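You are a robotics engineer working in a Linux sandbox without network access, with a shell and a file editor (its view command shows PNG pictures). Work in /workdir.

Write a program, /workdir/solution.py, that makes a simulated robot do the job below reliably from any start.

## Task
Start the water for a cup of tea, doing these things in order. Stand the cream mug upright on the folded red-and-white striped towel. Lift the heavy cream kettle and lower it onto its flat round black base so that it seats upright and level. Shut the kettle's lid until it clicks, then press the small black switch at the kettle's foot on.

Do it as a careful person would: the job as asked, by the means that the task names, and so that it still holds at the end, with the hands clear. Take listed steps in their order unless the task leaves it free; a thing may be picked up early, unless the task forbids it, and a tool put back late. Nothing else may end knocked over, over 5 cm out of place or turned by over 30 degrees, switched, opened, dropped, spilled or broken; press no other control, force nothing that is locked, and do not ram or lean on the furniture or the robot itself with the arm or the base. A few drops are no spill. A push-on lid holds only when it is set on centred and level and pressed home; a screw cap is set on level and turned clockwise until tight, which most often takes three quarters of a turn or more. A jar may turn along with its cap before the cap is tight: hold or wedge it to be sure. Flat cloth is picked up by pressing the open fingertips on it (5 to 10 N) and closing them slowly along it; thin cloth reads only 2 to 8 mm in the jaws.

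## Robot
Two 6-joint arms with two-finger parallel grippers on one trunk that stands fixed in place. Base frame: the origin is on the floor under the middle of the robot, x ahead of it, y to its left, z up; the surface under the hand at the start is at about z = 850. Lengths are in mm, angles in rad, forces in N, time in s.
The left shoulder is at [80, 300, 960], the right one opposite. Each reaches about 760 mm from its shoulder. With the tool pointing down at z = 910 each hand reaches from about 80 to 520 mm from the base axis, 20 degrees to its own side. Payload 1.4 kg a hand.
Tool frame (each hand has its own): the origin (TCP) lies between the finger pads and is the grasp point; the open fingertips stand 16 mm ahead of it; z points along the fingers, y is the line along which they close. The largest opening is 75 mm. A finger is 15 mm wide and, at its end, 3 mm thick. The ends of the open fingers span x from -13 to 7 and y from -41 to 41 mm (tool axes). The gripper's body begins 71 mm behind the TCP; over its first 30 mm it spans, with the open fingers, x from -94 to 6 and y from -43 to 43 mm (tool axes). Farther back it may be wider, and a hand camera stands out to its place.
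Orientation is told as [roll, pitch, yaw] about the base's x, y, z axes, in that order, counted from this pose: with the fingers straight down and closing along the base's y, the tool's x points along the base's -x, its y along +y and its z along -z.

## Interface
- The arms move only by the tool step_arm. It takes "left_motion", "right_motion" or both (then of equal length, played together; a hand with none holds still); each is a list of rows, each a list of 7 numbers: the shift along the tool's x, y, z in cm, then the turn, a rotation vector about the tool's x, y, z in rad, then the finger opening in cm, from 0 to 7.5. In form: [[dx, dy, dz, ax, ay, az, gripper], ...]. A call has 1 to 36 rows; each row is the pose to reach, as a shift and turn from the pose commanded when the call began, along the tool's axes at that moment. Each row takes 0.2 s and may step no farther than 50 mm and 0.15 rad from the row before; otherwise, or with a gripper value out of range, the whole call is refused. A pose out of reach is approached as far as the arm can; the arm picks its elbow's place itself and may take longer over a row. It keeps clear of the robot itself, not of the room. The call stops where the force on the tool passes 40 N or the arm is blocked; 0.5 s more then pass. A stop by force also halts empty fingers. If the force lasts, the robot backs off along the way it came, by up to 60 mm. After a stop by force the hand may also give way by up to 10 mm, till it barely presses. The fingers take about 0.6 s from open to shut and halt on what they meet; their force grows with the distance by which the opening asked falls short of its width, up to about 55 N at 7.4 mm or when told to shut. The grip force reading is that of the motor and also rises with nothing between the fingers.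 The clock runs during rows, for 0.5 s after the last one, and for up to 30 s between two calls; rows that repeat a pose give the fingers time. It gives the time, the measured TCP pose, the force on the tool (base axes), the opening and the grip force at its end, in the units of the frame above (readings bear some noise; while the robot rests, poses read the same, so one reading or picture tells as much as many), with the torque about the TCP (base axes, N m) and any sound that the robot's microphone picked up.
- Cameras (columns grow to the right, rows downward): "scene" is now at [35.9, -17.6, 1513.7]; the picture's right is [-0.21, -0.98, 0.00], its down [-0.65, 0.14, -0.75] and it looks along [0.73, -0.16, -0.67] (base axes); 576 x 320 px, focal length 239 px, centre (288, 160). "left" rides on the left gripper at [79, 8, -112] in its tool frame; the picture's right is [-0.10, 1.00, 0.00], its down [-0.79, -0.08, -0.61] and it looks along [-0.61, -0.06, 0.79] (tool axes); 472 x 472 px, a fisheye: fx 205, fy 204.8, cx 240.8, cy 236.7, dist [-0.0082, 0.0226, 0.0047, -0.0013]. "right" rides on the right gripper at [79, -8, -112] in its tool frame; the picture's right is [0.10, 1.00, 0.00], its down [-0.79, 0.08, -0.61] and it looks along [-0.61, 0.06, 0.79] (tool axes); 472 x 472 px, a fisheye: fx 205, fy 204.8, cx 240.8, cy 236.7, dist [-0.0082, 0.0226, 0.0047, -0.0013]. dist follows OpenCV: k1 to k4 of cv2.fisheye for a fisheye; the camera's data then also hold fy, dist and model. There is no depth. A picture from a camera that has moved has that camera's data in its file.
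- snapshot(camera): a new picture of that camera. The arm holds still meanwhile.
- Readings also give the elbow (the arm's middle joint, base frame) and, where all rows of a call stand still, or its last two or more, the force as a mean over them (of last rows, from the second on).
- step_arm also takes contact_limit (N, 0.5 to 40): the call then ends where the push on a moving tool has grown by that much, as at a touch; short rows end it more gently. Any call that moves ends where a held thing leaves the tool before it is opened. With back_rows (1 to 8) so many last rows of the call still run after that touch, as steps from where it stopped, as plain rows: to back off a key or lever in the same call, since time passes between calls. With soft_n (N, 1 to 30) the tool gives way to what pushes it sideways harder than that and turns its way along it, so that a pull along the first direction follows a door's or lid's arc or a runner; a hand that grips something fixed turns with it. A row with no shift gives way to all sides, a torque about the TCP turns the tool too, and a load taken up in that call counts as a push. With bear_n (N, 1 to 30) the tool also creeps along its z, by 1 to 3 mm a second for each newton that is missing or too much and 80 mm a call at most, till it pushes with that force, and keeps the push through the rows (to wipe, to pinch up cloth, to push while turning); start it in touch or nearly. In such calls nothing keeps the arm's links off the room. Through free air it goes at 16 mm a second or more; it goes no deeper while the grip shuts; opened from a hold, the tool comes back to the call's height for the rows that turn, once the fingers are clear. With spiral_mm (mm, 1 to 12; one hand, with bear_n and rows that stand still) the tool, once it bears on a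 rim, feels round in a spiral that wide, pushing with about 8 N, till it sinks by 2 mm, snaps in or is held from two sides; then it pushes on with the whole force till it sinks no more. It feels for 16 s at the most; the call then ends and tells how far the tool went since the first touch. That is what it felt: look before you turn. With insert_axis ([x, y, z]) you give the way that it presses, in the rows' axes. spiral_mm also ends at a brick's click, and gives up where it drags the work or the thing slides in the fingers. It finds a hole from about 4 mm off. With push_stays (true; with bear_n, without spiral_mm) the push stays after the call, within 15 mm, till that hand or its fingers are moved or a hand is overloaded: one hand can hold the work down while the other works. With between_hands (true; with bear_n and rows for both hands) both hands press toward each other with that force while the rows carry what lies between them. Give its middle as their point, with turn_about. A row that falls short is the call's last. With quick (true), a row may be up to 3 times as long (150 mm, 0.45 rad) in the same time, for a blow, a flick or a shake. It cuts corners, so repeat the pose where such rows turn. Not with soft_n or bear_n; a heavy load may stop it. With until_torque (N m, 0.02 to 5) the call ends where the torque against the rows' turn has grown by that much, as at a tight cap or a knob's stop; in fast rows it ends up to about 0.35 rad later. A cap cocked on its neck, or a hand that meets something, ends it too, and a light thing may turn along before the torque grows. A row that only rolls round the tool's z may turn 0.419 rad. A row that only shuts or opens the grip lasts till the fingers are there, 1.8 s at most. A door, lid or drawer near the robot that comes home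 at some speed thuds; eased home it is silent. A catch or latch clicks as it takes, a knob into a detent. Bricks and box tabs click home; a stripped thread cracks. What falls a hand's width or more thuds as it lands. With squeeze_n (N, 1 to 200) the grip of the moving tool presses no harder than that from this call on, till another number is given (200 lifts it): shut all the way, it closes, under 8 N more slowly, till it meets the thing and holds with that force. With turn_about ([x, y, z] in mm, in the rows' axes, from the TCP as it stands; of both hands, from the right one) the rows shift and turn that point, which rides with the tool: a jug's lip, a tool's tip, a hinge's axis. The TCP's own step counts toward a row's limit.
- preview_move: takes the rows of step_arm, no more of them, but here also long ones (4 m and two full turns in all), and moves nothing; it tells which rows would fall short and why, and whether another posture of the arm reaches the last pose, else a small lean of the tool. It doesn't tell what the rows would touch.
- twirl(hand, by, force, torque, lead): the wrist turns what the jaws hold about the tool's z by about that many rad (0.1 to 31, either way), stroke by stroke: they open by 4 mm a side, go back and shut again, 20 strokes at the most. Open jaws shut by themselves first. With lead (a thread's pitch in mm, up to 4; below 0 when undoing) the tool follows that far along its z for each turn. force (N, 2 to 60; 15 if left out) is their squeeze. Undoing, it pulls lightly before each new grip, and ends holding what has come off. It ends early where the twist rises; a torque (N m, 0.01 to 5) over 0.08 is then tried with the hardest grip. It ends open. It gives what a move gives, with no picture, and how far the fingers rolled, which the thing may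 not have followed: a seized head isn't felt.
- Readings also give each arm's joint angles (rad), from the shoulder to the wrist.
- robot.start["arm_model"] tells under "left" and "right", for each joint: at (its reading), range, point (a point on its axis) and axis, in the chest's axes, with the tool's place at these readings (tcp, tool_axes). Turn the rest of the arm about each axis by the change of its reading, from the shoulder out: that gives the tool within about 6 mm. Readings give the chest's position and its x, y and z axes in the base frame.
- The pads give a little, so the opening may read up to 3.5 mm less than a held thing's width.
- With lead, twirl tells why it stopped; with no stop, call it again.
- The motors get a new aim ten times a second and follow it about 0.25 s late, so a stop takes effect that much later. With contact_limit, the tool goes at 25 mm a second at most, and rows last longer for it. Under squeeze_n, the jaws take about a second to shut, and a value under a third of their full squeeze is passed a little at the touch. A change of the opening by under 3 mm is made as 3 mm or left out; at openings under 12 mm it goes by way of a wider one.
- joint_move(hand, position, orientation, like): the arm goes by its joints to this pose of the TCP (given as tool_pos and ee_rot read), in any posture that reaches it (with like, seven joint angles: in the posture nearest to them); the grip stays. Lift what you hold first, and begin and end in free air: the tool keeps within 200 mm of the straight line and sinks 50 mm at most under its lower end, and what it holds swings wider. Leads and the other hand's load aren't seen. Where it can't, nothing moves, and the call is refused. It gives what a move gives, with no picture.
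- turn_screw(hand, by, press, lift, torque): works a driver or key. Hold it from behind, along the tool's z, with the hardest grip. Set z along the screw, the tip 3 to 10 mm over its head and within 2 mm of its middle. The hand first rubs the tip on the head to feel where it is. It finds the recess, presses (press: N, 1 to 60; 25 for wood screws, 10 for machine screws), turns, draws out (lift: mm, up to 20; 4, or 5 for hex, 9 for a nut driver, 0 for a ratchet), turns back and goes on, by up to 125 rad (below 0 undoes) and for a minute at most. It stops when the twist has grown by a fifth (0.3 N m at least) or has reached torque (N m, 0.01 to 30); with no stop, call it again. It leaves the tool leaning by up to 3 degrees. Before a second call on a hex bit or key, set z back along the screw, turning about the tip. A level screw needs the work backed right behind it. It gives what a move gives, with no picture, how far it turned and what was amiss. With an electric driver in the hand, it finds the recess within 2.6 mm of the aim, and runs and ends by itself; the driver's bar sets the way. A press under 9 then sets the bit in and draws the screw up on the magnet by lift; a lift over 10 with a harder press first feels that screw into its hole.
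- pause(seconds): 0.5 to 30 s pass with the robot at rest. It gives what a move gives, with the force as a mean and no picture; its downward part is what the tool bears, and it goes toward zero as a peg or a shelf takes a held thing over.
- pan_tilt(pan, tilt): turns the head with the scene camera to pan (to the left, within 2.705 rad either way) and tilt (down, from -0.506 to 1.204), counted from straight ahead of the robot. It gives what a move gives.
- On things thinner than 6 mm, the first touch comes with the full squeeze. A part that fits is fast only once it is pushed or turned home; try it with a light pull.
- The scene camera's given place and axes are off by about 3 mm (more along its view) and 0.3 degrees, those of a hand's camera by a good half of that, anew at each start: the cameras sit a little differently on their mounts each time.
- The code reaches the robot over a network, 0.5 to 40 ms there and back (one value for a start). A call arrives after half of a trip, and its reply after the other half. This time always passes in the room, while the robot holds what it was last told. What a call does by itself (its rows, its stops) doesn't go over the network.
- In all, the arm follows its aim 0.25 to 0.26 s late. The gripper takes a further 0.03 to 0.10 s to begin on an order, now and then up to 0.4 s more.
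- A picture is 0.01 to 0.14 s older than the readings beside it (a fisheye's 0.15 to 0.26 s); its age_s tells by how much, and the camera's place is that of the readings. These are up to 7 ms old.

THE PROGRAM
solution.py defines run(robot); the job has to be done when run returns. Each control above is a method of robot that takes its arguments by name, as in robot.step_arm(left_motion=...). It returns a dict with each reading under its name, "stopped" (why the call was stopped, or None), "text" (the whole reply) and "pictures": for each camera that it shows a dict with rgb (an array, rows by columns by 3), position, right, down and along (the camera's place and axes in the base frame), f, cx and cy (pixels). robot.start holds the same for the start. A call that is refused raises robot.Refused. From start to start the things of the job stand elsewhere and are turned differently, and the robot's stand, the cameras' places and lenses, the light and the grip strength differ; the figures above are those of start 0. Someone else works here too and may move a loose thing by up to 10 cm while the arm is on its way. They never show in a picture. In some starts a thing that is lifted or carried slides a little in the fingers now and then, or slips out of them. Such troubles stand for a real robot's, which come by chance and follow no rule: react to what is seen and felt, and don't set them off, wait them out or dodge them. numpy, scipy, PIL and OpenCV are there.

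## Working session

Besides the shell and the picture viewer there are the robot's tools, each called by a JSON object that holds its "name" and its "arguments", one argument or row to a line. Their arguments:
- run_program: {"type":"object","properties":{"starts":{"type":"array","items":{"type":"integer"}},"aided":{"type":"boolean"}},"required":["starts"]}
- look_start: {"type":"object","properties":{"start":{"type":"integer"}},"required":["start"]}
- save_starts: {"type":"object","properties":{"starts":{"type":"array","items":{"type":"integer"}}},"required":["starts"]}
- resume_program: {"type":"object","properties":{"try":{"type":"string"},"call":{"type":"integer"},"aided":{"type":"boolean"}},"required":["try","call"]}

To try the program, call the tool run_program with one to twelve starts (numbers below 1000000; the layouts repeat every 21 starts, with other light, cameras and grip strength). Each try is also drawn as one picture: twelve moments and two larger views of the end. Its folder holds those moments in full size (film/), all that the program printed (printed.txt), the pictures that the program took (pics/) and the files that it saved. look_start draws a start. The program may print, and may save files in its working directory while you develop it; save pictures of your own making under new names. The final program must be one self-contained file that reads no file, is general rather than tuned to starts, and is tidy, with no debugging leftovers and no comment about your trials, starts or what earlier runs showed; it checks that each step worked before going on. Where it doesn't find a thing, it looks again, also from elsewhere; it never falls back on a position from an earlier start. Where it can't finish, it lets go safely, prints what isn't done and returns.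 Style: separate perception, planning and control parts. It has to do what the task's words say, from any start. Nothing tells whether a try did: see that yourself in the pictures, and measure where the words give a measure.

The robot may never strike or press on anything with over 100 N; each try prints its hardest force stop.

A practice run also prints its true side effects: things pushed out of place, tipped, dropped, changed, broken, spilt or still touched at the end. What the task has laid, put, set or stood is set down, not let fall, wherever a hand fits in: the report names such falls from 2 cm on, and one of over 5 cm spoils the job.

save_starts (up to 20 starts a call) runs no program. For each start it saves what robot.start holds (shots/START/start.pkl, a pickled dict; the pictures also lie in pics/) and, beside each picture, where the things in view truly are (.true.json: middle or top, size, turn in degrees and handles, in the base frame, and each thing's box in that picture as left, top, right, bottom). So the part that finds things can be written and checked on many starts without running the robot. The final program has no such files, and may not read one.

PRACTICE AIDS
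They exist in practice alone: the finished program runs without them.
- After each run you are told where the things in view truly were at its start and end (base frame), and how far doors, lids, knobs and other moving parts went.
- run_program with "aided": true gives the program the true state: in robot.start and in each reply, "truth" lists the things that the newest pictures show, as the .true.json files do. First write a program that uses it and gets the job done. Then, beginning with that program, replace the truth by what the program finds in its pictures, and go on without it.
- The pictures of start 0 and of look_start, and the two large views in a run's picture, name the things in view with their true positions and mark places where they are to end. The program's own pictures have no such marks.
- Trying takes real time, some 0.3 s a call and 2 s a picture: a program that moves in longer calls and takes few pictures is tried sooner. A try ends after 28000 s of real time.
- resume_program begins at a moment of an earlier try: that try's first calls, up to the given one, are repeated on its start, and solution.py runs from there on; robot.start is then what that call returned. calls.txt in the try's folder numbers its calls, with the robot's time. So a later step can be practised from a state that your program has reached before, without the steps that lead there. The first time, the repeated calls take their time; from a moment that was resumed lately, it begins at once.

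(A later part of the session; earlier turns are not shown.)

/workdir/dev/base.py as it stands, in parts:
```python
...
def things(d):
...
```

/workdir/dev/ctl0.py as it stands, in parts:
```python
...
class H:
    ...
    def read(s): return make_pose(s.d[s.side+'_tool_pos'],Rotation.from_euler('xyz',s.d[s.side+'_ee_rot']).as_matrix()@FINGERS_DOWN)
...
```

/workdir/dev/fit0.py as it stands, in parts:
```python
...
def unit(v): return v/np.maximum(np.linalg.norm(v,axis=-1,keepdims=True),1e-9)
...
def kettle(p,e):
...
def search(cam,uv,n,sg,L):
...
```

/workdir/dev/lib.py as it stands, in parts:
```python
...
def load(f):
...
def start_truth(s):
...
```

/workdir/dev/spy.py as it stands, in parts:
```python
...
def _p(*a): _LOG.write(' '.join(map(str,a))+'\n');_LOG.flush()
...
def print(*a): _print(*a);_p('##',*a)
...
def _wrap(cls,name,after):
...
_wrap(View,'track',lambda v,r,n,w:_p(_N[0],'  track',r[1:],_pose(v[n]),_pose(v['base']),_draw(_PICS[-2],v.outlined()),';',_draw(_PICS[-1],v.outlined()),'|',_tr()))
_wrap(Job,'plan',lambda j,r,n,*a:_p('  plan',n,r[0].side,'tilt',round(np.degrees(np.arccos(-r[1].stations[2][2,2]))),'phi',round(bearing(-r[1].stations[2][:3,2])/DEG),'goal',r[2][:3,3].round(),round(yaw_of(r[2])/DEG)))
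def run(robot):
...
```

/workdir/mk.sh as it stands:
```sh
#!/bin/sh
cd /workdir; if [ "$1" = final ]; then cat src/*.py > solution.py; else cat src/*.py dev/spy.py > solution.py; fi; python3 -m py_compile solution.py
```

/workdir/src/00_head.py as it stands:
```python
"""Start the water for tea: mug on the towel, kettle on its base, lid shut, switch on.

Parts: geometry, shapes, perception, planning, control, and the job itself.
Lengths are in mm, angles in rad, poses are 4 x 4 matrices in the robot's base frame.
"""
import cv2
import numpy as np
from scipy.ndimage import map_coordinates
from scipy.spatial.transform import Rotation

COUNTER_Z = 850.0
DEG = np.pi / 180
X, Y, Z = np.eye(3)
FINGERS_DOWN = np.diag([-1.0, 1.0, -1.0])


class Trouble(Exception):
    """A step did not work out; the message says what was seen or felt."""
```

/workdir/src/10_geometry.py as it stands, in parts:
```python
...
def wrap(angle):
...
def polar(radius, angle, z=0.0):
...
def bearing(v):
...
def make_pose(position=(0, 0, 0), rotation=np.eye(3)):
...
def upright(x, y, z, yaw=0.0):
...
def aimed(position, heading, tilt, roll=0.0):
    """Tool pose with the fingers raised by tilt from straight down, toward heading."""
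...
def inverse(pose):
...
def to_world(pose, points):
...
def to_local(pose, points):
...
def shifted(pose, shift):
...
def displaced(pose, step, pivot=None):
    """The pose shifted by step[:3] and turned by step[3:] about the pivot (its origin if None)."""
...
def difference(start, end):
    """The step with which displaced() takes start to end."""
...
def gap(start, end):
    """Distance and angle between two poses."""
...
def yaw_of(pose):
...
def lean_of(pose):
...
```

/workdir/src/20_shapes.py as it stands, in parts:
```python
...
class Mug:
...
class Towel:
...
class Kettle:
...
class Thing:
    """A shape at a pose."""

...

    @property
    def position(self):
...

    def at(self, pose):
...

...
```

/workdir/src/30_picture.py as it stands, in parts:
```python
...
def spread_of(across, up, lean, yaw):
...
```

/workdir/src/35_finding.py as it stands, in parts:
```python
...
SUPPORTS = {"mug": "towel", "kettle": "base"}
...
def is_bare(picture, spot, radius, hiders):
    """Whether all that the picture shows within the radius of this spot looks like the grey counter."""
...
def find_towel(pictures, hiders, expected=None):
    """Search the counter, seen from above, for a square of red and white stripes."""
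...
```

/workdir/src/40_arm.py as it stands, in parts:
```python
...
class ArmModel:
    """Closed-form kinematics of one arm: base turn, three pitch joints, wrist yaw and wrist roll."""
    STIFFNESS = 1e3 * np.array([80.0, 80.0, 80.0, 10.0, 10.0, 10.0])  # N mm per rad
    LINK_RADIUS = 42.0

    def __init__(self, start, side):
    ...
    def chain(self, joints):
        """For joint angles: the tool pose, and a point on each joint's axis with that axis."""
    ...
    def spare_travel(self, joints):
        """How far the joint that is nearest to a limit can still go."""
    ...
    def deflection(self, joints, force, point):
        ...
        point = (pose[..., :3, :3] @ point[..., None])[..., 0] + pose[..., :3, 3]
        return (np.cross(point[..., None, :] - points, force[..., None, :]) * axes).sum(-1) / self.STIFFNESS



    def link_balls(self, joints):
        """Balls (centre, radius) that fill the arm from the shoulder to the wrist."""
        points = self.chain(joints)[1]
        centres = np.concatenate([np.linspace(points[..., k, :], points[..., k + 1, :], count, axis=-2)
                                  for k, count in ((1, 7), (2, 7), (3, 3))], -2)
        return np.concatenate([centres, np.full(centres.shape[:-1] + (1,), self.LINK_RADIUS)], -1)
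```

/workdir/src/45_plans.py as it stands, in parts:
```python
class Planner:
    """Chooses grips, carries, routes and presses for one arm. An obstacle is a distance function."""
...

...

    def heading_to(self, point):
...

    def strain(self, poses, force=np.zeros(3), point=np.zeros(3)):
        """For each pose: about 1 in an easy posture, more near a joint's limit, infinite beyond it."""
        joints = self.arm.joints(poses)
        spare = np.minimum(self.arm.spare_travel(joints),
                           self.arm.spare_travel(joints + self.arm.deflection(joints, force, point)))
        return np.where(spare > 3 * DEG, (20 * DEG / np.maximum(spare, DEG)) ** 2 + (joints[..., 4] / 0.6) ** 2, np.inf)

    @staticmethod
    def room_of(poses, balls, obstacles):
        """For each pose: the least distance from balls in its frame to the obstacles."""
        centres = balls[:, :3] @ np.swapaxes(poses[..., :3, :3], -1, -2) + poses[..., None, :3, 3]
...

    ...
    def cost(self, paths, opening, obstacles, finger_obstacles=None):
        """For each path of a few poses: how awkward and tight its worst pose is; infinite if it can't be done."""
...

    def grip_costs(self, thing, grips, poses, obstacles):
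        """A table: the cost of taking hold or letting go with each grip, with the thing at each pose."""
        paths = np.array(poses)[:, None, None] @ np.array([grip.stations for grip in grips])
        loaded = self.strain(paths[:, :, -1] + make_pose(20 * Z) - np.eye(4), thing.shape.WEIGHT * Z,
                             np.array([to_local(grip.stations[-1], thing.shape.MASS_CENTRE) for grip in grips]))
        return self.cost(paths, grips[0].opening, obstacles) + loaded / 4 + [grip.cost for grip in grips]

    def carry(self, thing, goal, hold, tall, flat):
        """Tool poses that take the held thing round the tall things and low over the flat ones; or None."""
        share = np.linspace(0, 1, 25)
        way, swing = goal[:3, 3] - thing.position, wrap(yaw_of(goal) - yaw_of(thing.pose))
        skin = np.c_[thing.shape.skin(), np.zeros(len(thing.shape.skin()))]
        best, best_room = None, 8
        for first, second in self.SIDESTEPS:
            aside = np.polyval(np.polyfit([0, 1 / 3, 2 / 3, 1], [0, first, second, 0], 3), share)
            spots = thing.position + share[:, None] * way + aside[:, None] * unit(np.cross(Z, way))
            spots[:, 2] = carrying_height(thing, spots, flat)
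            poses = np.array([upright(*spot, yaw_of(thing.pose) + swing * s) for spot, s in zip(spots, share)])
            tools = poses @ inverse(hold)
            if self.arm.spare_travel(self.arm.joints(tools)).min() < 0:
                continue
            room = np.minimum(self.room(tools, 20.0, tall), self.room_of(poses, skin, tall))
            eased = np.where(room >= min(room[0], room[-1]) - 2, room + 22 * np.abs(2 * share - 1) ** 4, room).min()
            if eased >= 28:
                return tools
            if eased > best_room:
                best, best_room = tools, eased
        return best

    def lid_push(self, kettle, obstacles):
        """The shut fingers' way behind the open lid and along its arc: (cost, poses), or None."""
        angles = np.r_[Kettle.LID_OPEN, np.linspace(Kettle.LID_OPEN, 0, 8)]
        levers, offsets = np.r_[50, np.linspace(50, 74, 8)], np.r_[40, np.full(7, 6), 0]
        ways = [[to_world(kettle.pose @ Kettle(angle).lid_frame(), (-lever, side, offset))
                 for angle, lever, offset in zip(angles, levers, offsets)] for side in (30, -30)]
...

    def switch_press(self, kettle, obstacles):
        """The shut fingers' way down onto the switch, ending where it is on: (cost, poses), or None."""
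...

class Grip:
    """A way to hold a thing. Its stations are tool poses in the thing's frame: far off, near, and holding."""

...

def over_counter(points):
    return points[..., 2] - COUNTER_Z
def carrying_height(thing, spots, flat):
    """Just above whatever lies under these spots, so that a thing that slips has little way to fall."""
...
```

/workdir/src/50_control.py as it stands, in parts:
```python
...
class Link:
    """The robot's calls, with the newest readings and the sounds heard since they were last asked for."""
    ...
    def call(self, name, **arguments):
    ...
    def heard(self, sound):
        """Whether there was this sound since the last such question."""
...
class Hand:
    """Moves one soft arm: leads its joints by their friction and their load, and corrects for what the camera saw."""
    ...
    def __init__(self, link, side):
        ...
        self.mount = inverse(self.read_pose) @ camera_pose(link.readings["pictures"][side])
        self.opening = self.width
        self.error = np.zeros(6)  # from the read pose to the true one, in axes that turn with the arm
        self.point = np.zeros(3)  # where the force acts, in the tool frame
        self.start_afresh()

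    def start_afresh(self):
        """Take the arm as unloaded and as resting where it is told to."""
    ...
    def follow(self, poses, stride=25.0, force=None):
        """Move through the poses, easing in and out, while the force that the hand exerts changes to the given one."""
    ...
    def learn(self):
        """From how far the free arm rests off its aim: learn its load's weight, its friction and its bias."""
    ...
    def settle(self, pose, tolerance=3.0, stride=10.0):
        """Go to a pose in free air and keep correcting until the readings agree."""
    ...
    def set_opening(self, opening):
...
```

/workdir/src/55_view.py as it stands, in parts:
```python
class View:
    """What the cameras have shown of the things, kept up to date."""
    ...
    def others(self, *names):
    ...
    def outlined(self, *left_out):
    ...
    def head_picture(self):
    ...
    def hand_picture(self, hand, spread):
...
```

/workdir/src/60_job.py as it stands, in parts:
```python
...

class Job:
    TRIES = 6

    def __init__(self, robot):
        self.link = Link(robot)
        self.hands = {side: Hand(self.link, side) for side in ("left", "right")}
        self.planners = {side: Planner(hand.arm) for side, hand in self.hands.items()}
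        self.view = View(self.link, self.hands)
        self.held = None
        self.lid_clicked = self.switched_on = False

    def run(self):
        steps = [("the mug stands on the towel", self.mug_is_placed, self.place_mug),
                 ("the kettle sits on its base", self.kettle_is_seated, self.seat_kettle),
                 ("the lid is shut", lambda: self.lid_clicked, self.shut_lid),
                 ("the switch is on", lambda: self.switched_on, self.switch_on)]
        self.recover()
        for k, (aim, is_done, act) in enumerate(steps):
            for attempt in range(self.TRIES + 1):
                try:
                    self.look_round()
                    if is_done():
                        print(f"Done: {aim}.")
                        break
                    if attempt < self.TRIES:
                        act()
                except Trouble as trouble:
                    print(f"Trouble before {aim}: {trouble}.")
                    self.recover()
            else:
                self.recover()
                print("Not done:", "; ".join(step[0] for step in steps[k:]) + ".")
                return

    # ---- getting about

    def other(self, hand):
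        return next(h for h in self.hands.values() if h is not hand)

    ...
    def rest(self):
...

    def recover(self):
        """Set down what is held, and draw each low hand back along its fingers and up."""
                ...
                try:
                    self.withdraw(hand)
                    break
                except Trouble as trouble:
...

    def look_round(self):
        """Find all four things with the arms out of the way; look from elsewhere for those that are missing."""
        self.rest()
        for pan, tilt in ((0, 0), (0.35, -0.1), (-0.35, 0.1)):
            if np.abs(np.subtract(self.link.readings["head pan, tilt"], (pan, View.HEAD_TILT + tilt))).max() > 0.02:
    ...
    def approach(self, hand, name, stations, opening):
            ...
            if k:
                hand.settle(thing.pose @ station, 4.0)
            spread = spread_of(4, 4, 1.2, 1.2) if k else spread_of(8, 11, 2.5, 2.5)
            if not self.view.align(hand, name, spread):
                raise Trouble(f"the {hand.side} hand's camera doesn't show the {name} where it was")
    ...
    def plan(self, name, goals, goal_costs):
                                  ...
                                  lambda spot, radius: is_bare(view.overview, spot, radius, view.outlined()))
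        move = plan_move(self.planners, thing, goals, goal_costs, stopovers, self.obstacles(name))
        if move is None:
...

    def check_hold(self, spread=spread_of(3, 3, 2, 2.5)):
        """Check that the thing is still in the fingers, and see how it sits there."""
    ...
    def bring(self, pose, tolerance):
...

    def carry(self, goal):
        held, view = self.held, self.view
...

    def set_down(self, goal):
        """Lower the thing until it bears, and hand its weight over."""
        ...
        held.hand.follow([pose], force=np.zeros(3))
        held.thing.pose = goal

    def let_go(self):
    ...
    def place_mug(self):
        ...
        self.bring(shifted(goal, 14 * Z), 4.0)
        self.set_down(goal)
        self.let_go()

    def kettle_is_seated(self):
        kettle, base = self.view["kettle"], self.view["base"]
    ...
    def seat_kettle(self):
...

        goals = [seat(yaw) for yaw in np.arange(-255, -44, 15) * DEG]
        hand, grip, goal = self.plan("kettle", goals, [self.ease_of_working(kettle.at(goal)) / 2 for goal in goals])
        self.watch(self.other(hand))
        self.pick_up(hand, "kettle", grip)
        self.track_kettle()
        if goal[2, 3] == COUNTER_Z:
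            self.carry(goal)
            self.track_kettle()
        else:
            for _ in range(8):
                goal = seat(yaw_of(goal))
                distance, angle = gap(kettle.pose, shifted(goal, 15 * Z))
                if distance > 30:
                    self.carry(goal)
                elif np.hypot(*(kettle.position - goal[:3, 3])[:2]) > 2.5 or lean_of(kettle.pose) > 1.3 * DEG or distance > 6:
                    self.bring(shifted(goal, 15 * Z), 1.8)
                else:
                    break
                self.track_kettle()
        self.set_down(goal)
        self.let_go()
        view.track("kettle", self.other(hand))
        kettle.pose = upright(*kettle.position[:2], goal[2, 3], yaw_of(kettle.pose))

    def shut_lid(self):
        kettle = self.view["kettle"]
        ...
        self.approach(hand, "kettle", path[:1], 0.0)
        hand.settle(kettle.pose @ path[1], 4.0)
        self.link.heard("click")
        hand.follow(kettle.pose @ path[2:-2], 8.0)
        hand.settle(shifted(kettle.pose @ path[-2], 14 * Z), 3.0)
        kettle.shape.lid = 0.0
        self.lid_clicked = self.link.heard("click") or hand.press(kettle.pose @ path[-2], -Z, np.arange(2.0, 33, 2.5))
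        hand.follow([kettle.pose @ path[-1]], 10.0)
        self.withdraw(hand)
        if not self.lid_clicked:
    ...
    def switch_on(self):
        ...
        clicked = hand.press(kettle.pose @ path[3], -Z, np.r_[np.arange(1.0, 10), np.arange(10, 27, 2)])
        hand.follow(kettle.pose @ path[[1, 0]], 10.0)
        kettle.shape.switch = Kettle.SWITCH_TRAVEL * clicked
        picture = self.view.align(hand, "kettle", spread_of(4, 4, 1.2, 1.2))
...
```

```bash
cd /workdir && python3 - <<'EOF'
import re
def sub(f,a,b):
    s=open(f).read();assert s.count(a)==1,(f,a,s.count(a));open(f,'w').write(s.replace(a,b))
def block(f,start,end,new):
    s=open(f).read();i=s.index(start);j=s.index(end,i) if end else len(s);open(f,'w').write(s[:i]+new+s[j:])
A='src/40_arm.py';P='src/45_plans.py';C='src/50_control.py';J='src/60_job.py'
sub(A,'''    LINK_RADIUS = 42.0
''','''    BLOCKED_AT = 250.0, 0.7  # a command that leads the tool by this distance or angle stops the arm
    LINK_RADIUS = 42.0
''')
sub(A,'''/ self.STIFFNESS



''','''/ self.STIFFNESS

    def effort(self, joints, deflection):
        """How much of the lead at which the arm counts as blocked this deflection takes up."""
        pose, led = self.chain(joints)[0], self.chain(joints + deflection)[0]
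        distance = np.linalg.norm(led[..., :3, 3] - pose[..., :3, 3], axis=-1)
        angle = np.arccos(np.clip(((pose[..., :3, :3] * led[..., :3, :3]).sum((-1, -2)) - 1) / 2, -1, 1))
        return np.maximum(distance / self.BLOCKED_AT[0], angle / self.BLOCKED_AT[1])

''')
s=open(A).read();open(A,'w').write(s.rstrip('\n')+'\n\n\n')
block(P,'    def strain(','    @staticmethod','''    def strain(self, poses, force=np.zeros(3), point=np.zeros(3)):
        """For each pose: about 1 in an easy posture, more near a limit of the arm, infinite beyond it."""
        joints = self.arm.joints(poses)
        deflection = self.arm.deflection(joints, force, point)
        spare = np.minimum(self.arm.spare_travel(joints), self.arm.spare_travel(joints + deflection))
        effort = self.arm.effort(joints, deflection) if force.any() else 0.0
        costs = (20 * DEG / np.maximum(spare, DEG)) ** 2 + (joints[..., 4] / 0.6) ** 2 + (effort / 0.76) ** 10
        return np.where((spare > 3 * DEG) & (effort < 0.92), costs, np.inf)

''')
block(P,'    def grip_costs(','    def lid_push(','''    def grip_costs(self, thing, grips, poses, obstacles):
        """Two tables over the thing's poses and the grips: the cost of holding it there, and of lifting it there."""
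        paths = np.array(poses)[:, None, None] @ np.array([grip.stations for grip in grips])
        holding = self.cost(paths, grips[0].opening, obstacles) + [grip.cost for grip in grips]
        loaded = self.strain(make_pose(20 * Z) @ paths[:, :, -1], thing.shape.WEIGHT * Z,
                             np.array([to_local(grip.stations[-1], thing.shape.MASS_CENTRE) for grip in grips]))
        return holding, holding + loaded + [grip.lift_cost for grip in grips]

    def carry(self, thing, goal, hold, others, lifted):
        """Tool poses that take the held thing round the others, and low over the flat ones if lifted; or None."""
        flat = [t for t in others if lifted and t.name in SUPPORTS.values()]
        obstacles = [t.distance for t in others if t not in flat]
        share = np.linspace(0, 1, 25)
        way, swing = goal[:3, 3] - thing.position, wrap(yaw_of(goal) - yaw_of(thing.pose))
        skin = np.c_[thing.shape.skin(), np.zeros(len(thing.shape.skin()))]
        best, best_room = None, 8
        for first, second in self.SIDESTEPS if lifted else [(0, 0)]:
            aside = np.polyval(np.polyfit([0, 1 / 3, 2 / 3, 1], [0, first, second, 0], 3), share)
            spots = thing.position + share[:, None] * way + aside[:, None] * unit(np.cross(Z, way))
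            spots[:, 2] = carrying_height(thing, spots, flat) if lifted else COUNTER_Z
            poses = np.array([upright(*spot, yaw_of(thing.pose) + swing * s) for spot, s in zip(spots, share)])
            tools = poses @ inverse(hold)
            strain = self.strain(tools, lifted * thing.shape.WEIGHT * Z, to_world(hold, thing.shape.MASS_CENTRE))
            if strain.max() > max(strain[0], strain[-1]) + 6:
                continue
            room = np.minimum(self.room(tools, 20.0, obstacles), self.room_of(poses, skin, obstacles))
            eased = np.where(room >= min(room[0], room[-1]) - 2, room + 22 * np.abs(2 * share - 1) ** 4, room).min()
            if eased >= 28:
                return tools
            if eased > best_room:
                best, best_room = tools, eased
        return best

''')
block(P,'class Grip:','def over_counter','''class Grip(NamedTuple):
    """A way to hold a thing."""
    stations: np.ndarray  # tool poses in the thing's frame: far off, near, and holding
    opening: float
    widths: tuple  # the range in which the fingers stop on the thing
    cost: float
    lift_cost: float


class Move(NamedTuple):
    """One hand takes a thing to a pose: lifted, or else slid along the counter."""
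    side: str
    grip: Grip
    goal: np.ndarray
    lifted: bool


def mug_grips():
    """Pinches of the rim away from the handle, one finger inside the mug, with the way in from above."""
    for at_rim in np.arange(60, 301, 15) * DEG:
        for heading in (at_rim + np.pi / 2, at_rim - np.pi / 2):
            for tilt, depth in ((25, 15), (35, 15), (45, 14), (52, 12), (58, 9)):
                spot = polar(35.0, at_rim, Mug.HEIGHT - depth) + polar(0.3 * (tilt - 30), heading)
                pose = aimed(spot, heading, tilt * DEG)
                stations = [shifted(pose, up * Z - polar(back, heading)) for up, back in ((120, 80), (50, 18), (0, 0))]
                yield Grip(np.array(stations), 36.0, (3, 20), ((tilt - 38) / 12) ** 2, 0.0)


def kettle_grips():
    """Deep grips of the handle's upright bar, with a level way in. Only those from aside bear the kettle level."""
    for askew in (0, 15, -15, 30, -30, 45, -45, 60, -60, 70, -70, 78, -78, 88, -88, 100, -100):
        heading = np.pi + askew * DEG
        for tilt, height in ((70, 114), (76, 116), (82, 120)):
            pose = aimed((124.6, 0, height), heading, tilt * DEG) @ make_pose((16, 0, 26))
            stations = [shifted(pose, up * Z - polar(back, heading)) for up, back in ((45, 170), (0, 80), (0, 0))]
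            lift_cost = ((abs(askew) - 90) / 16) ** 2 if abs(askew) >= 70 else np.inf
            yield Grip(np.array(stations), 48.0, (14, 28), ((tilt - 76) / 12) ** 2, lift_cost)


def plan_move(planners, thing, goals, goal_costs, stopovers, others):
    """The easiest move to a goal, or to a stopover from which another grip gets there more easily; or None."""
    light = thing.shape.WEIGHT < 5
    grips, obstacles = list(mug_grips() if thing.name == "mug" else kettle_grips()), [t.distance for t in others]

    def tables(poses):
        return np.stack([planner.grip_costs(thing, grips, poses, obstacles) for planner in planners.values()], 2)

    holding, lifting = tables([thing.pose])
    ending = tables(goals)[1] + np.array(goal_costs)[:, None, None]
    costs = lifting + ending
    if costs.min() > ending.min() + STOPOVER_COST + 1 and len(stopovers):
        holding_there, lifting_there = tables(stopovers)
        first = lifting + lifting_there if light else holding + holding_there
        way = np.array([distance / 200 + angle / 2 for distance, angle in (gap(thing.pose, pose) for pose in stopovers)])
        onward = (lifting_there + ending.min(0)).min(axis=(1, 2)) + way + STOPOVER_COST
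        costs = np.concatenate([costs, first / 3 + onward[:, None, None]])
    for index in np.argsort(costs, axis=None)[:min(15, np.isfinite(costs).sum())]:
        target, side, grip = np.unravel_index(index, costs.shape)
        move = Move(list(planners)[side], grips[grip], [*goals, *stopovers][target], light or target < len(goals))
        if planners[move.side].carry(thing, move.goal, inverse(move.grip.stations[-1]), others, move.lifted) is not None:
            return move
    return None


def stopovers_for(thing, others, is_bare):
    """Poses near the thing at which it could stand on the bare counter."""
    poses = []
    for shift in np.stack(np.meshgrid([-100, -50, 0], np.arange(-200, 201, 50), 0), -1).reshape(-1, 3):
        spot = np.r_[(thing.position + shift)[:2], COUNTER_Z]
        if is_bare(spot, thing.shape.RADIUS + 20):
            poses += [upright(*spot, yaw_of(thing.pose) + turned * DEG) for turned in range(-100, 101, 25)]
    return [pose for pose in poses if min(t.distance(to_world(pose, thing.shape.skin())).min() for t in others) > 30]


''')
sub(P,'class Planner:','STOPOVER_COST = 3.0\n\n\nclass Planner:')
sub('src/00_head.py','import cv2\n','from typing import NamedTuple\n\nimport cv2\n')
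EOF
cat > dev/t_plan.py <<'EOF'
from lib import *
def desc(A,P,W=0,G=None):
    q=A.joints(P);e='' if not W else f" e{A.effort(q,A.deflection(q,W*Z,to_local(G,Kettle.MASS_CENTRE))):.2f}";q=np.degrees(q)
    return f"h{bearing(P[:3,2])/DEG:.0f} t{np.degrees(np.arccos(-P[2,2])):.0f} el{q[2]:.0f} wy{q[4]:.0f}{e}"
for s in map(int,sys.argv[1:]):
    st=pickle.load(open(f'shots/{s}/start.pkl','rb'));T,tw,ty,_=start_truth(s);t0=time.time();out=f'{s:2d} '
    P={k:Planner(ArmModel(st,k)) for k in('left','right')};m,k,b=T['mug'],T['kettle'],T['base'];towel=Thing('towel',Towel(),upright(*tw[:2],850,ty))
    x0=m.position[0]-65;bare=lambda p,r:p[0]-r>x0
    yaws=np.arange(-90,91,15)*DEG
    for i in range(3):
        r=plan_move(P,m,[upright(*tw[:2],867,yaw_of(m.pose)+y) for y in yaws],(yaws/1.5)**2,stopovers_for(m,[k,b,towel],bare),[k,b,towel])
        if not r: out+='M NONE';break
        out+=f"M{r[0][0]} {desc(P[r[0]].arm,m.pose@r[1].stations[-1])} ";m=m.at(r[2])
        if m.position[2]>860:break
        out+=f"{m.position[:2].round()} "
    m=m.at(upright(*tw[:2],867));R=P['right'];yaws=np.arange(-240,-29,15)*DEG;goals=[upright(*b.position[:2],867,y) for y in yaws];ex=[]
    for g in goals:
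        ex.append(sum(min((f(p,k.at(g),[b.distance]) or [np.inf])[0] for p in P.values()) for f in(Planner.lid_push,Planner.switch_press))/2)
    for i in range(4):
        r=plan_move(P,k,goals,ex,stopovers_for(k,[m,b,towel],bare),[m,b,towel])
        if not r: out+='K NONE';break
        G=r[1].stations[-1];A=P[r[0]].arm;W=14*r.lifted
        out+=f"\n    K{r[0][0]} {'lift' if W else 'slide '+str((r[2][:2,3]-k.position[:2]).round())} phi{bearing(-G[:3,2])/DEG:.0f} y{yaw_of(k.pose)/DEG:.0f} {desc(A,k.pose@G,W,G)} > y{yaw_of(r[2])/DEG:.0f} {desc(A,r[2]@G,W,G)} ";k=k.at(r[2])
        if k.position[2]>860:
            a=R.lid_push(k,[]);w=R.switch_press(k,[b.distance]);out+=f"|L {a[0]:.1f} {desc(R.arm,a[1][-2])}|S "+(f"{w[0]:.1f} {desc(R.arm,w[1][-1])}" if w else 'left');break
    print(out,f'{time.time()-t0:.0f}s',flush=True)
EOF
(python3 dev/t_plan.py 0 1 2 3 4 5 6 7 8 9 10 > /tmp/a 2>&1 & python3 dev/t_plan.py 11 12 13 14 15 16 17 18 19 20 > /tmp/b 2>&1; wait); cat /tmp/a /tmp/b
```

```text
 0 Mr h16 t45 el116 wy3 
    Kr lift phi-88 y-85 h7 t70 el84 wy1 e0.68 > y-105 h-13 t70 el68 wy7 e0.67 |L 2.7 h-8 t76 el80 wy-2|S 0.9 h-12 t50 el94 wy-0 2s
 1 Ml h-26 t45 el63 wy7 
    Kl slide [ 0. 50.] phi-60 y-163 h-43 t70 el110 wy-33 > y-113 h7 t70 el89 wy27 
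    Kl lift phi-78 y-113 h-11 t70 el94 wy6 e0.67 > y-150 h-48 t70 el50 wy-12 e0.84 |L 4.3 h21 t82 el58 wy-3|S 1.8 h29 t50 el68 wy-2 2s
 2 Ml h-54 t45 el66 wy-4 
    Kr lift phi-78 y-94 h8 t70 el60 wy-6 e0.80 > y-120 h-18 t70 el113 wy-2 e0.72 |L 1.7 h-4 t68 el94 wy-3|S 0.7 h-5 t50 el123 wy-0 2s
 3 Ml h-42 t45 el59 wy1 
    Kr slide [-100.    0.] phi-30 y-176 h-26 t70 el52 wy-60 > y-76 h74 t70 el49 wy60 
    Kr lift phi-88 y-76 h16 t70 el88 wy-2 e0.70 > y-105 h-13 t70 el85 wy4 e0.65 |L 2.1 h-5 t68 el78 wy-2|S 0.8 h-9 t50 el105 wy-0 2s
 4 Ml h-24 t35 el106 wy2 
    Kl lift phi-100 y-83 h-3 t76 el80 wy21 e0.54 > y-135 h-55 t76 el49 wy-15 e0.79 |L 2.2 h20 t68 el61 wy-3|S 1.1 h11 t50 el93 wy-14 2s
 5 Ml h-42 t45 el56 wy4 
    Kr lift phi-88 y-72 h20 t76 el54 wy-13 e0.83 > y-90 h2 t76 el81 wy-3 e0.74 |L 2.3 h16 t76 el78 wy-2|S 0.7 h13 t50 el95 wy-0 2s
 6 Ml h-50 t45 el71 wy1 
    Kr lift phi-88 y-89 h3 t70 el97 wy-9 e0.75 > y-105 h-13 t70 el92 wy12 e0.58 |L 1.8 h-11 t68 el91 wy-2|S 1.0 h-2 t50 el113 wy14 2s
 7 Mr h9 t35 el115 wy5 [ 440. -154.] Ml h-51 t45 el62 wy2 
    Kr lift phi-78 y-101 h1 t70 el77 wy-10 e0.81 > y-120 h-18 t70 el97 wy6 e0.67 |L 1.8 h-11 t68 el83 wy-3|S 0.7 h-14 t50 el112 wy-0 2s
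 8 Ml h-47 t45 el66 wy4 
    Kr lift phi-88 y-75 h17 t70 el53 wy1 e0.74 > y-105 h-13 t70 el108 wy-1 e0.67 |L 1.9 h1 t68 el96 wy-3|S 0.8 h-3 t50 el123 wy-0 2s
 9 Mr h14 t35 el93 wy2 [510. -79.] Ml h-46 t45 el65 wy-2 
    Kr slide [-100.  -50.] phi-70 y-94 h16 t70 el70 wy-13 > y-69 h41 t70 el92 wy18 
    Kr lift phi-88 y-69 h23 t70 el94 wy-3 e0.70 > y-90 h2 t70 el84 wy-2 e0.70 |L 2.0 h15 t68 el73 wy-2|S 0.7 h12 t50 el103 wy-0 2s
10 Mr h23 t45 el90 wy6 [574. -89.] Ml h-52 t52 el50 wy-11 
    Kr slide [-100.  -50.] phi-30 y-161 h-11 t70 el53 wy-44 > y-86 h64 t70 el59 wy52 
    Kr lift phi-78 y-86 h16 t76 el90 wy-1 e0.76 > y-105 h-3 t76 el55 wy-6 e0.84 |L 4.9 h11 t82 el50 wy-3|S 0.9 h11 t50 el67 wy-0 2s
11 Ml h-22 t35 el98 wy5 
    Kr slide [-100.  -50.] phi-78 y-88 h14 t70 el45 wy-17 > y-63 h39 t70 el78 wy13 
    Kr lift phi-88 y-63 h29 t70 el79 wy1 e0.68 > y-90 h2 t70 el76 wy-2 e0.71 |L 2.3 h15 t76 el79 wy-2|S 0.7 h12 t50 el96 wy-0 2s
12 Mr h18 t35 el96 wy6 [502. -48.] Ml h-42 t45 el76 wy-0 
    Kr lift phi-78 y-106 h-4 t70 el90 wy-16 e0.84 > y-120 h-18 t70 el96 wy8 e0.65 |L 1.8 h-13 t68 el84 wy-3|S 0.7 h-16 t50 el112 wy-0 2s
13 Ml h-46 t52 el50 wy3 
    Kl slide [-50.   0.] phi-70 y168 h-82 t70 el101 wy-62 > y-92 h18 t70 el52 wy58 
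    Kr slide [0. 0.] phi-78 y-92 h10 t70 el105 wy-19 > y-67 h35 t70 el90 wy12 
    Kr lift phi-88 y-67 h25 t70 el91 wy0 e0.67 > y-90 h2 t70 el77 wy3 e0.67 |L 2.3 h10 t68 el71 wy-2|S 0.8 h6 t50 el99 wy-0 3s
14 Mr h18 t45 el96 wy8 [546. -97.] Ml h-42 t58 el69 wy0 
    Kr slide [  0. -50.] phi-15 y-177 h-12 t70 el81 wy-49 > y-102 h63 t70 el61 wy55 
    Kr lift phi-78 y-102 h-0 t70 el88 wy-15 e0.84 > y-105 h-3 t70 el78 wy5 e0.70 |L 2.3 h4 t68 el63 wy-2|S 0.7 h1 t50 el96 wy-0 2s
15 Ml h-59 t52 el57 wy-4 
    Kr lift phi-88 y-93 h-1 t70 el94 wy-5 e0.72 > y-105 h-13 t70 el76 wy12 e0.62 |L 2.0 h-12 t68 el78 wy-2|S 1.0 h-3 t50 el101 wy14 2s
16 Ml h-43 t45 el80 wy5 
    Kr lift phi-78 y-93 h9 t70 el93 wy-9 e0.79 > y-105 h-3 t70 el98 wy3 e0.69 |L 1.8 h6 t68 el82 wy-3|S 0.7 h4 t50 el112 wy-0 2s
17 Mr h27 t45 el103 wy7 [528. -29.] Ml h-33 t45 el70 wy5 
    Kr slide [-100.    0.] phi-60 y-133 h-13 t70 el61 wy-48 > y-58 h62 t70 el49 wy39 
    Kr lift phi-88 y-58 h34 t70 el66 wy8 e0.67 > y-90 h2 t70 el68 wy4 e0.69 |L 2.6 h9 t76 el78 wy-2|S 0.8 h5 t50 el93 wy-0 2s
18 Ml h-21 t45 el109 wy2 
    Kr slide [-50. -50.] phi-78 y-102 h-0 t70 el64 wy-29 > y-77 h25 t70 el79 wy4 
    Kr lift phi-88 y-77 h15 t70 el79 wy-7 e0.75 > y-90 h2 t70 el108 wy10 e0.57 |L 2.2 h7 t68 el102 wy-2|S 1.0 h1 t50 el127 wy-0 2s
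19 Ml h-34 t52 el48 wy10 
    Kr lift phi-88 y-79 h13 t70 el64 wy2 e0.71 > y-105 h-13 t70 el80 wy-1 e0.70 |L 2.2 h-1 t68 el70 wy-2|S 0.8 h-4 t50 el100 wy-0 2s
20 Mr h13 t35 el103 wy4 [497. -78.] Ml h-47 t45 el70 wy-2 
    Kr lift phi-88 y-87 h5 t76 el54 wy7 e0.73 > y-120 h-28 t76 el100 wy4 e0.65 |L 2.0 h-19 t68 el88 wy-2|S 0.8 h-24 t50 el114 wy-0 2s
```

```bash
cd /workdir && cat > dev/ed.py <<'EOF'
def sub(f,a,b):
    s=open(f).read();assert s.count(a)==1,(f,a,s.count(a));open(f,'w').write(s.replace(a,b))
def block(f,start,end,new):
    s=open(f).read();i=s.index(start);j=s.index(end,i+1) if end else len(s);open(f,'w').write(s[:i]+new+s[j:])
G='src/10_geometry.py';S='src/20_shapes.py';I='src/30_picture.py';F='src/35_finding.py'
A='src/40_arm.py';P='src/45_plans.py';C='src/50_control.py';V='src/55_view.py';J='src/60_job.py';Y='dev/spy.py'
EOF
cat > /tmp/e.py <<'EOF'
exec(open('dev/ed.py').read())
sub(P,"((70, 114), (76, 116), (82, 120))","((70, 107), (76, 113), (82, 120))")
sub(C,"self.opening = self.width\n","self.opening = min(self.width, 75.0)\n")
block(C,"        self.start_afresh()\n\n    def start_afresh","    @property",'''        self.was_stopped = False
        self.start_afresh(self.read_pose)

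    def start_afresh(self, command):
        """Take the arm as unloaded and as commanded to this pose."""
        self.command, self.aimed_joints = command, self.arm.joints(command)
        self.force, self.direction = np.zeros(3), np.zeros(6)
        self.bias, self.friction = np.zeros(6), self.FRICTION

    def regain_command(self):
        """A stop leaves the commanded pose known only roughly; in free air, a move by the joints sets it anew."""
        pose, readings = self.read_pose, self.link.readings
        self.link.call("joint_move", hand=self.side, position=pose[:3, 3].tolist(),
                       orientation=list(readings[f"{self.side}_ee_rot"]), like=list(readings[f"{self.side}_joint angles"]))
        self.was_stopped = False
        self.start_afresh(pose)

''')
sub(C,'''                self.start_afresh()
''','''                self.was_stopped = True
                self.start_afresh(self.read_pose)
''')
block(J,"class Job:","    # ---- getting about",'''class Job:
    TRIES = 8

    def __init__(self, robot):
        self.link = Link(robot)
        self.hands = {side: Hand(self.link, side) for side in ("left", "right")}
        self.planners = {side: Planner(hand.arm) for side, hand in self.hands.items()}
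        self.view = View(self.link, self.hands)
        self.held = None
        self.ways_out = {}  # for each hand that is close to a thing: the poses that take it clear
        self.lid_clicked = self.switched_on = False

    def run(self):
        steps = {"the mug stands on the towel": (self.mug_is_placed, self.place_mug),
                 "the kettle sits on its base": (self.kettle_is_seated, self.seat_kettle),
                 "the lid is shut": (lambda: self.lid_clicked, self.shut_lid),
                 "the switch is on": (lambda: self.switched_on, self.switch_on)}
        undone, tries = list(steps), dict.fromkeys(steps, 0)
        for side, hand in self.hands.items():
            position = hand.pose[:3, 3]
            self.ways_out[side] = [aimed(position + 130 * Z, self.planners[side].heading_to(position), 20 * DEG)]
        while undone:
            try:
                self.stand_back()
                self.look_round()
                undone = [aim for aim, (is_done, _) in steps.items() if not is_done()]
                if undone and tries[undone[0]] < self.TRIES:
                    steps[undone[0]][1]()
            except Trouble as trouble:
                print(f"Trouble before {undone[0]}: {trouble}.")
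            if undone:
                tries[undone[0]] += 1
                if tries[undone[0]] > self.TRIES:
                    print("Not done:", "; ".join(undone) + ".")
                    return
        print("Done:", "; ".join(steps) + ".")

''')
block(J,"    def recover(self):","    def look_round",'''    def stand_back(self):
        """Put down what is held, and take both hands clear of the things and out of the head's view."""
        if self.held:
            self.abandon()
        for hand in self.hands.values():
            self.withdraw(hand)
        self.rest()

    def withdraw(self, hand):
        if hand.force.any():
            hand.follow([hand.aim], force=np.zeros(3))
        way = self.ways_out.get(hand.side, [])
        while way:
            hand.follow([way.pop(0)], 6.0 if way else 15.0)
        if hand.was_stopped:
            hand.regain_command()

''')
sub(J,'''        """Find all four things with the arms out of the way; look from elsewhere for those that are missing."""
        self.rest()
''','''        """Find all four things; look from elsewhere for those that are missing."""
''')
sub(J,'''            if k:
                hand.settle(thing.pose @ station, 4.0)
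''','''            if k:
                self.ways_out[hand.side] = list(thing.pose @ stations[k - 1::-1])
                hand.settle(thing.pose @ station, 4.0)
''')
block(J,"        move = plan_move(","    def check_hold",'''        move = plan_move(self.planners, thing, goals, goal_costs, stopovers, view.others(name))
        if move is None:
            raise Trouble(f"no hand can take the {name} to the {SUPPORTS[name]}")
        return move

    def take_hold(self, name, move):
        thing, hand, stations = self.view[name], self.hands[move.side], move.grip.stations
        self.approach(hand, name, stations[:2], move.grip.opening)
        hand.settle(thing.pose @ stations[1], 4.0)
        self.ways_out[hand.side] = list(thing.pose @ stations[1::-1])
        hand.settle(thing.pose @ stations[2], 3.5, 6.0)
        if not self.view.align(hand, name, spread_of(2.5, 2.5, 0.6, 0.8)):
            raise Trouble(f"the {name} is not between the fingers")
        if gap(hand.pose, thing.pose @ stations[2])[0] > 4:
            hand.settle(thing.pose @ stations[2], 3.0, 6.0)
        hand.set_opening(0.0)
        self.held = Held(hand, thing, move.grip)
        self.check_hold(spread_of(4, 1, 0.5, 5))

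    def lift(self):
        held = self.held
        hand, weight = held.hand, held.thing.shape.WEIGHT
        hand.point, held.lifted = to_world(held.in_hand, held.thing.shape.MASS_CENTRE), True
        hand.follow([hand.pose], force=0.8 * weight * Z)
        raised = shifted(upright(*held.thing.position, yaw_of(held.thing.pose)), (16 + 0.8 * weight) * Z)
        hand.follow([raised @ inverse(held.in_hand)], 3.0, weight * Z)
        hand.learn()
        self.bring(raised, 5.0)

    def slide(self, goal):
        """Drag the thing along the counter. The soft arm trails its aim, so it is sent on by as much."""
        hand = self.held.hand
        hand.point = np.zeros(3)
        hand.follow([hand.pose], force=0.25 * self.held.thing.shape.WEIGHT * Z)
        hand.follow(self.path_to(goal), 6.0)
        hand.follow([displaced(hand.aim, difference(hand.pose, hand.aim) * (1, 1, 0, 0, 0, 1))], 4.0)
        hand.follow([hand.pose], 4.0, np.zeros(3))

''')
block(J,"    def carry(self, goal):","    def set_down",'''    def path_to(self, goal):
        held = self.held
        path = self.planners[held.hand.side].carry(held.thing, goal, held.in_hand, self.view.others(held.thing.name), held.lifted)
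        if path is None:
            raise Trouble(f"there is no clear way for the {held.thing.name}")
        return path

    def carry(self, goal):
        path = self.path_to(goal)
        self.held.hand.follow(path, 12.0)
        self.bring(path[-1] @ self.held.in_hand, 5.0)

''')
block(J,"        held.thing.pose = goal\n","    def kettle_is_seated",'''        held.thing.pose, held.lifted = goal, False

    def let_go(self):
        held, self.held = self.held, None
        hand, stations = held.hand, held.grip.stations
        hand.error, hand.bias, hand.friction = held.unloaded
        hand.set_opening(held.grip.opening)
        standing = hand.pose @ inverse(stations[2])
        self.ways_out[hand.side] = list(upright(*standing[:3, 3], yaw_of(standing)) @ stations[1::-1])
        self.withdraw(hand)

    def abandon(self):
        """Put the held thing back where it stood, if it still hangs in the fingers, and let go."""
        held = self.held
        try:
            if held.lifted and not held.hand.was_stopped:
                self.check_hold()
                self.carry(held.home)
                self.set_down(held.home)
        finally:
            held.hand.follow([held.hand.pose], force=np.zeros(3))
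            self.let_go()

    # ---- the four steps

    def mug_is_placed(self):
        return np.abs(to_local(self.view["towel"].pose, self.view["mug"].position)[:2]).max() < 34

    def place_mug(self):
        view, turns = self.view, np.arange(-90, 91, 15) * DEG
        goals = [upright(*view["towel"].position + Towel.SEAT * Z, yaw_of(view["mug"].pose) + turned) for turned in turns]
        move = self.plan("mug", goals, (turns / 1.5) ** 2)
        goal = move.goal
        self.take_hold("mug", move)
        self.lift()
        for _ in range(3):
            self.check_hold()
            self.carry(goal)
            if goal[2, 3] == COUNTER_Z:
                break
            pictures = [view.head_picture(), view.hand_picture(self.held.hand, spread_of(0, 0, 0, 0))]
            found = find_towel(pictures, view.outlined(), view["towel"])
            if found is None:
                raise Trouble("the towel is not seen under the mug")
            if np.linalg.norm(found.position - view["towel"].position) < 25:
                break
            view.things["towel"], goal = found, upright(*found.position[:2], goal[2, 3], yaw_of(goal))
        self.check_hold()
        self.bring(shifted(goal, 14 * Z), 4.0)
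        self.set_down(goal)
        self.let_go()

''')
block(J,"        goals = [seat(yaw)","        self.set_down(goal)\n        self.let_go()\n        view.track",'''        goals = [seat(yaw) for yaw in np.arange(-255, -44, 15) * DEG]
        move = self.plan("kettle", goals, [self.ease_of_working(kettle.at(goal)) / 2 for goal in goals])
        hand, goal = self.hands[move.side], move.goal
        if not move.lifted:
            self.take_hold("kettle", move)
            self.slide(goal)
            self.check_hold()
            self.let_go()
            kettle.pose = upright(*kettle.position[:2], COUNTER_Z, yaw_of(kettle.pose))
            return
        self.watch(self.other(hand))
        self.take_hold("kettle", move)
        self.lift()
        self.track_kettle()
        for _ in range(8):
            goal = seat(yaw_of(goal))
            distance = gap(kettle.pose, shifted(goal, 15 * Z))[0]
            if distance > 30:
                self.carry(goal)
            elif np.hypot(*(kettle.position - goal[:3, 3])[:2]) > 2.5 or lean_of(kettle.pose) > 1.3 * DEG or distance > 6:
                self.bring(shifted(goal, 15 * Z), 1.8)
            else:
                break
            self.track_kettle()
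''')
sub(J,'''        hand.settle(kettle.pose @ path[1], 4.0)
        self.link.heard("click")
''','''        hand.settle(kettle.pose @ path[1], 4.0)
        self.ways_out[hand.side] = list(kettle.pose @ path[[-1, 0]])
        self.link.heard("click")
''')
sub(J,'''        hand.follow([kettle.pose @ path[-1]], 10.0)
''','')
sub(J,'''        hand.follow(kettle.pose @ path[[1, 0]], 10.0)
''','''        self.withdraw(hand)
''')
block(Y,"_wrap(Job,'plan'","def run",'''_wrap(Job,'plan',lambda j,r,n,*a:_p('  plan',n,r.side,'lift' if r.lifted else 'slide','tilt',round(np.degrees(np.arccos(-r[1].stations[2][2,2]))),'phi',round(bearing(-r[1].stations[2][:3,2])/DEG),'goal',r[2][:3,3].round(),round(yaw_of(r[2])/DEG)))
''')
EOF
python3 /tmp/e.py && ./mk.sh && cat > dev/tr.py <<'EOF'
import sys,re,glob
# tr.py RUN_START [from] [to]: compact trace; truth is shown only where it changes
d=sorted(glob.glob(f'runs/*{sys.argv[1]}'))[-1];lo=int(sys.argv[2]) if len(sys.argv)>2 else 0;hi=int(sys.argv[3]) if len(sys.argv)>3 else 9999
last={};n=0
for l in open(d+'/trace.txt'):
    l=l.rstrip();m=re.match(r'\d+',l);n=int(m[0]) if m else n
    def f(m):
        k=m[0][1]
        if last.get(k)==m[0]:return ''
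        if lo<=n:last[k]=m[0]
        return m[0]
    l=re.sub(r' [mkbt]\([^)]*\)',f,l)
    m=re.search(r' -?\d+ -?\d+$',l)
    if m and 'plan' not in l:
        v=m[0].replace('-0','0')
        l=l[:m.start()]+('' if last.get('L')==v else ' L'+v)
        if lo<=n:last['L']=v
    l=re.sub(r'\S*>(\w+>\w+)',r'\1',l.replace('>follow',''));l=re.sub(r'(\d)\.(\s|\])',r'\1\2',l);l=re.sub(r'\[ +','[',l);l=re.sub(r' +\]',']',l);l=re.sub(' +',' ',l).replace(' F=0.0','').rstrip(' |')
    if lo<=n<=hi:print(l[:230])
EOF
```

```text
(no output)
```

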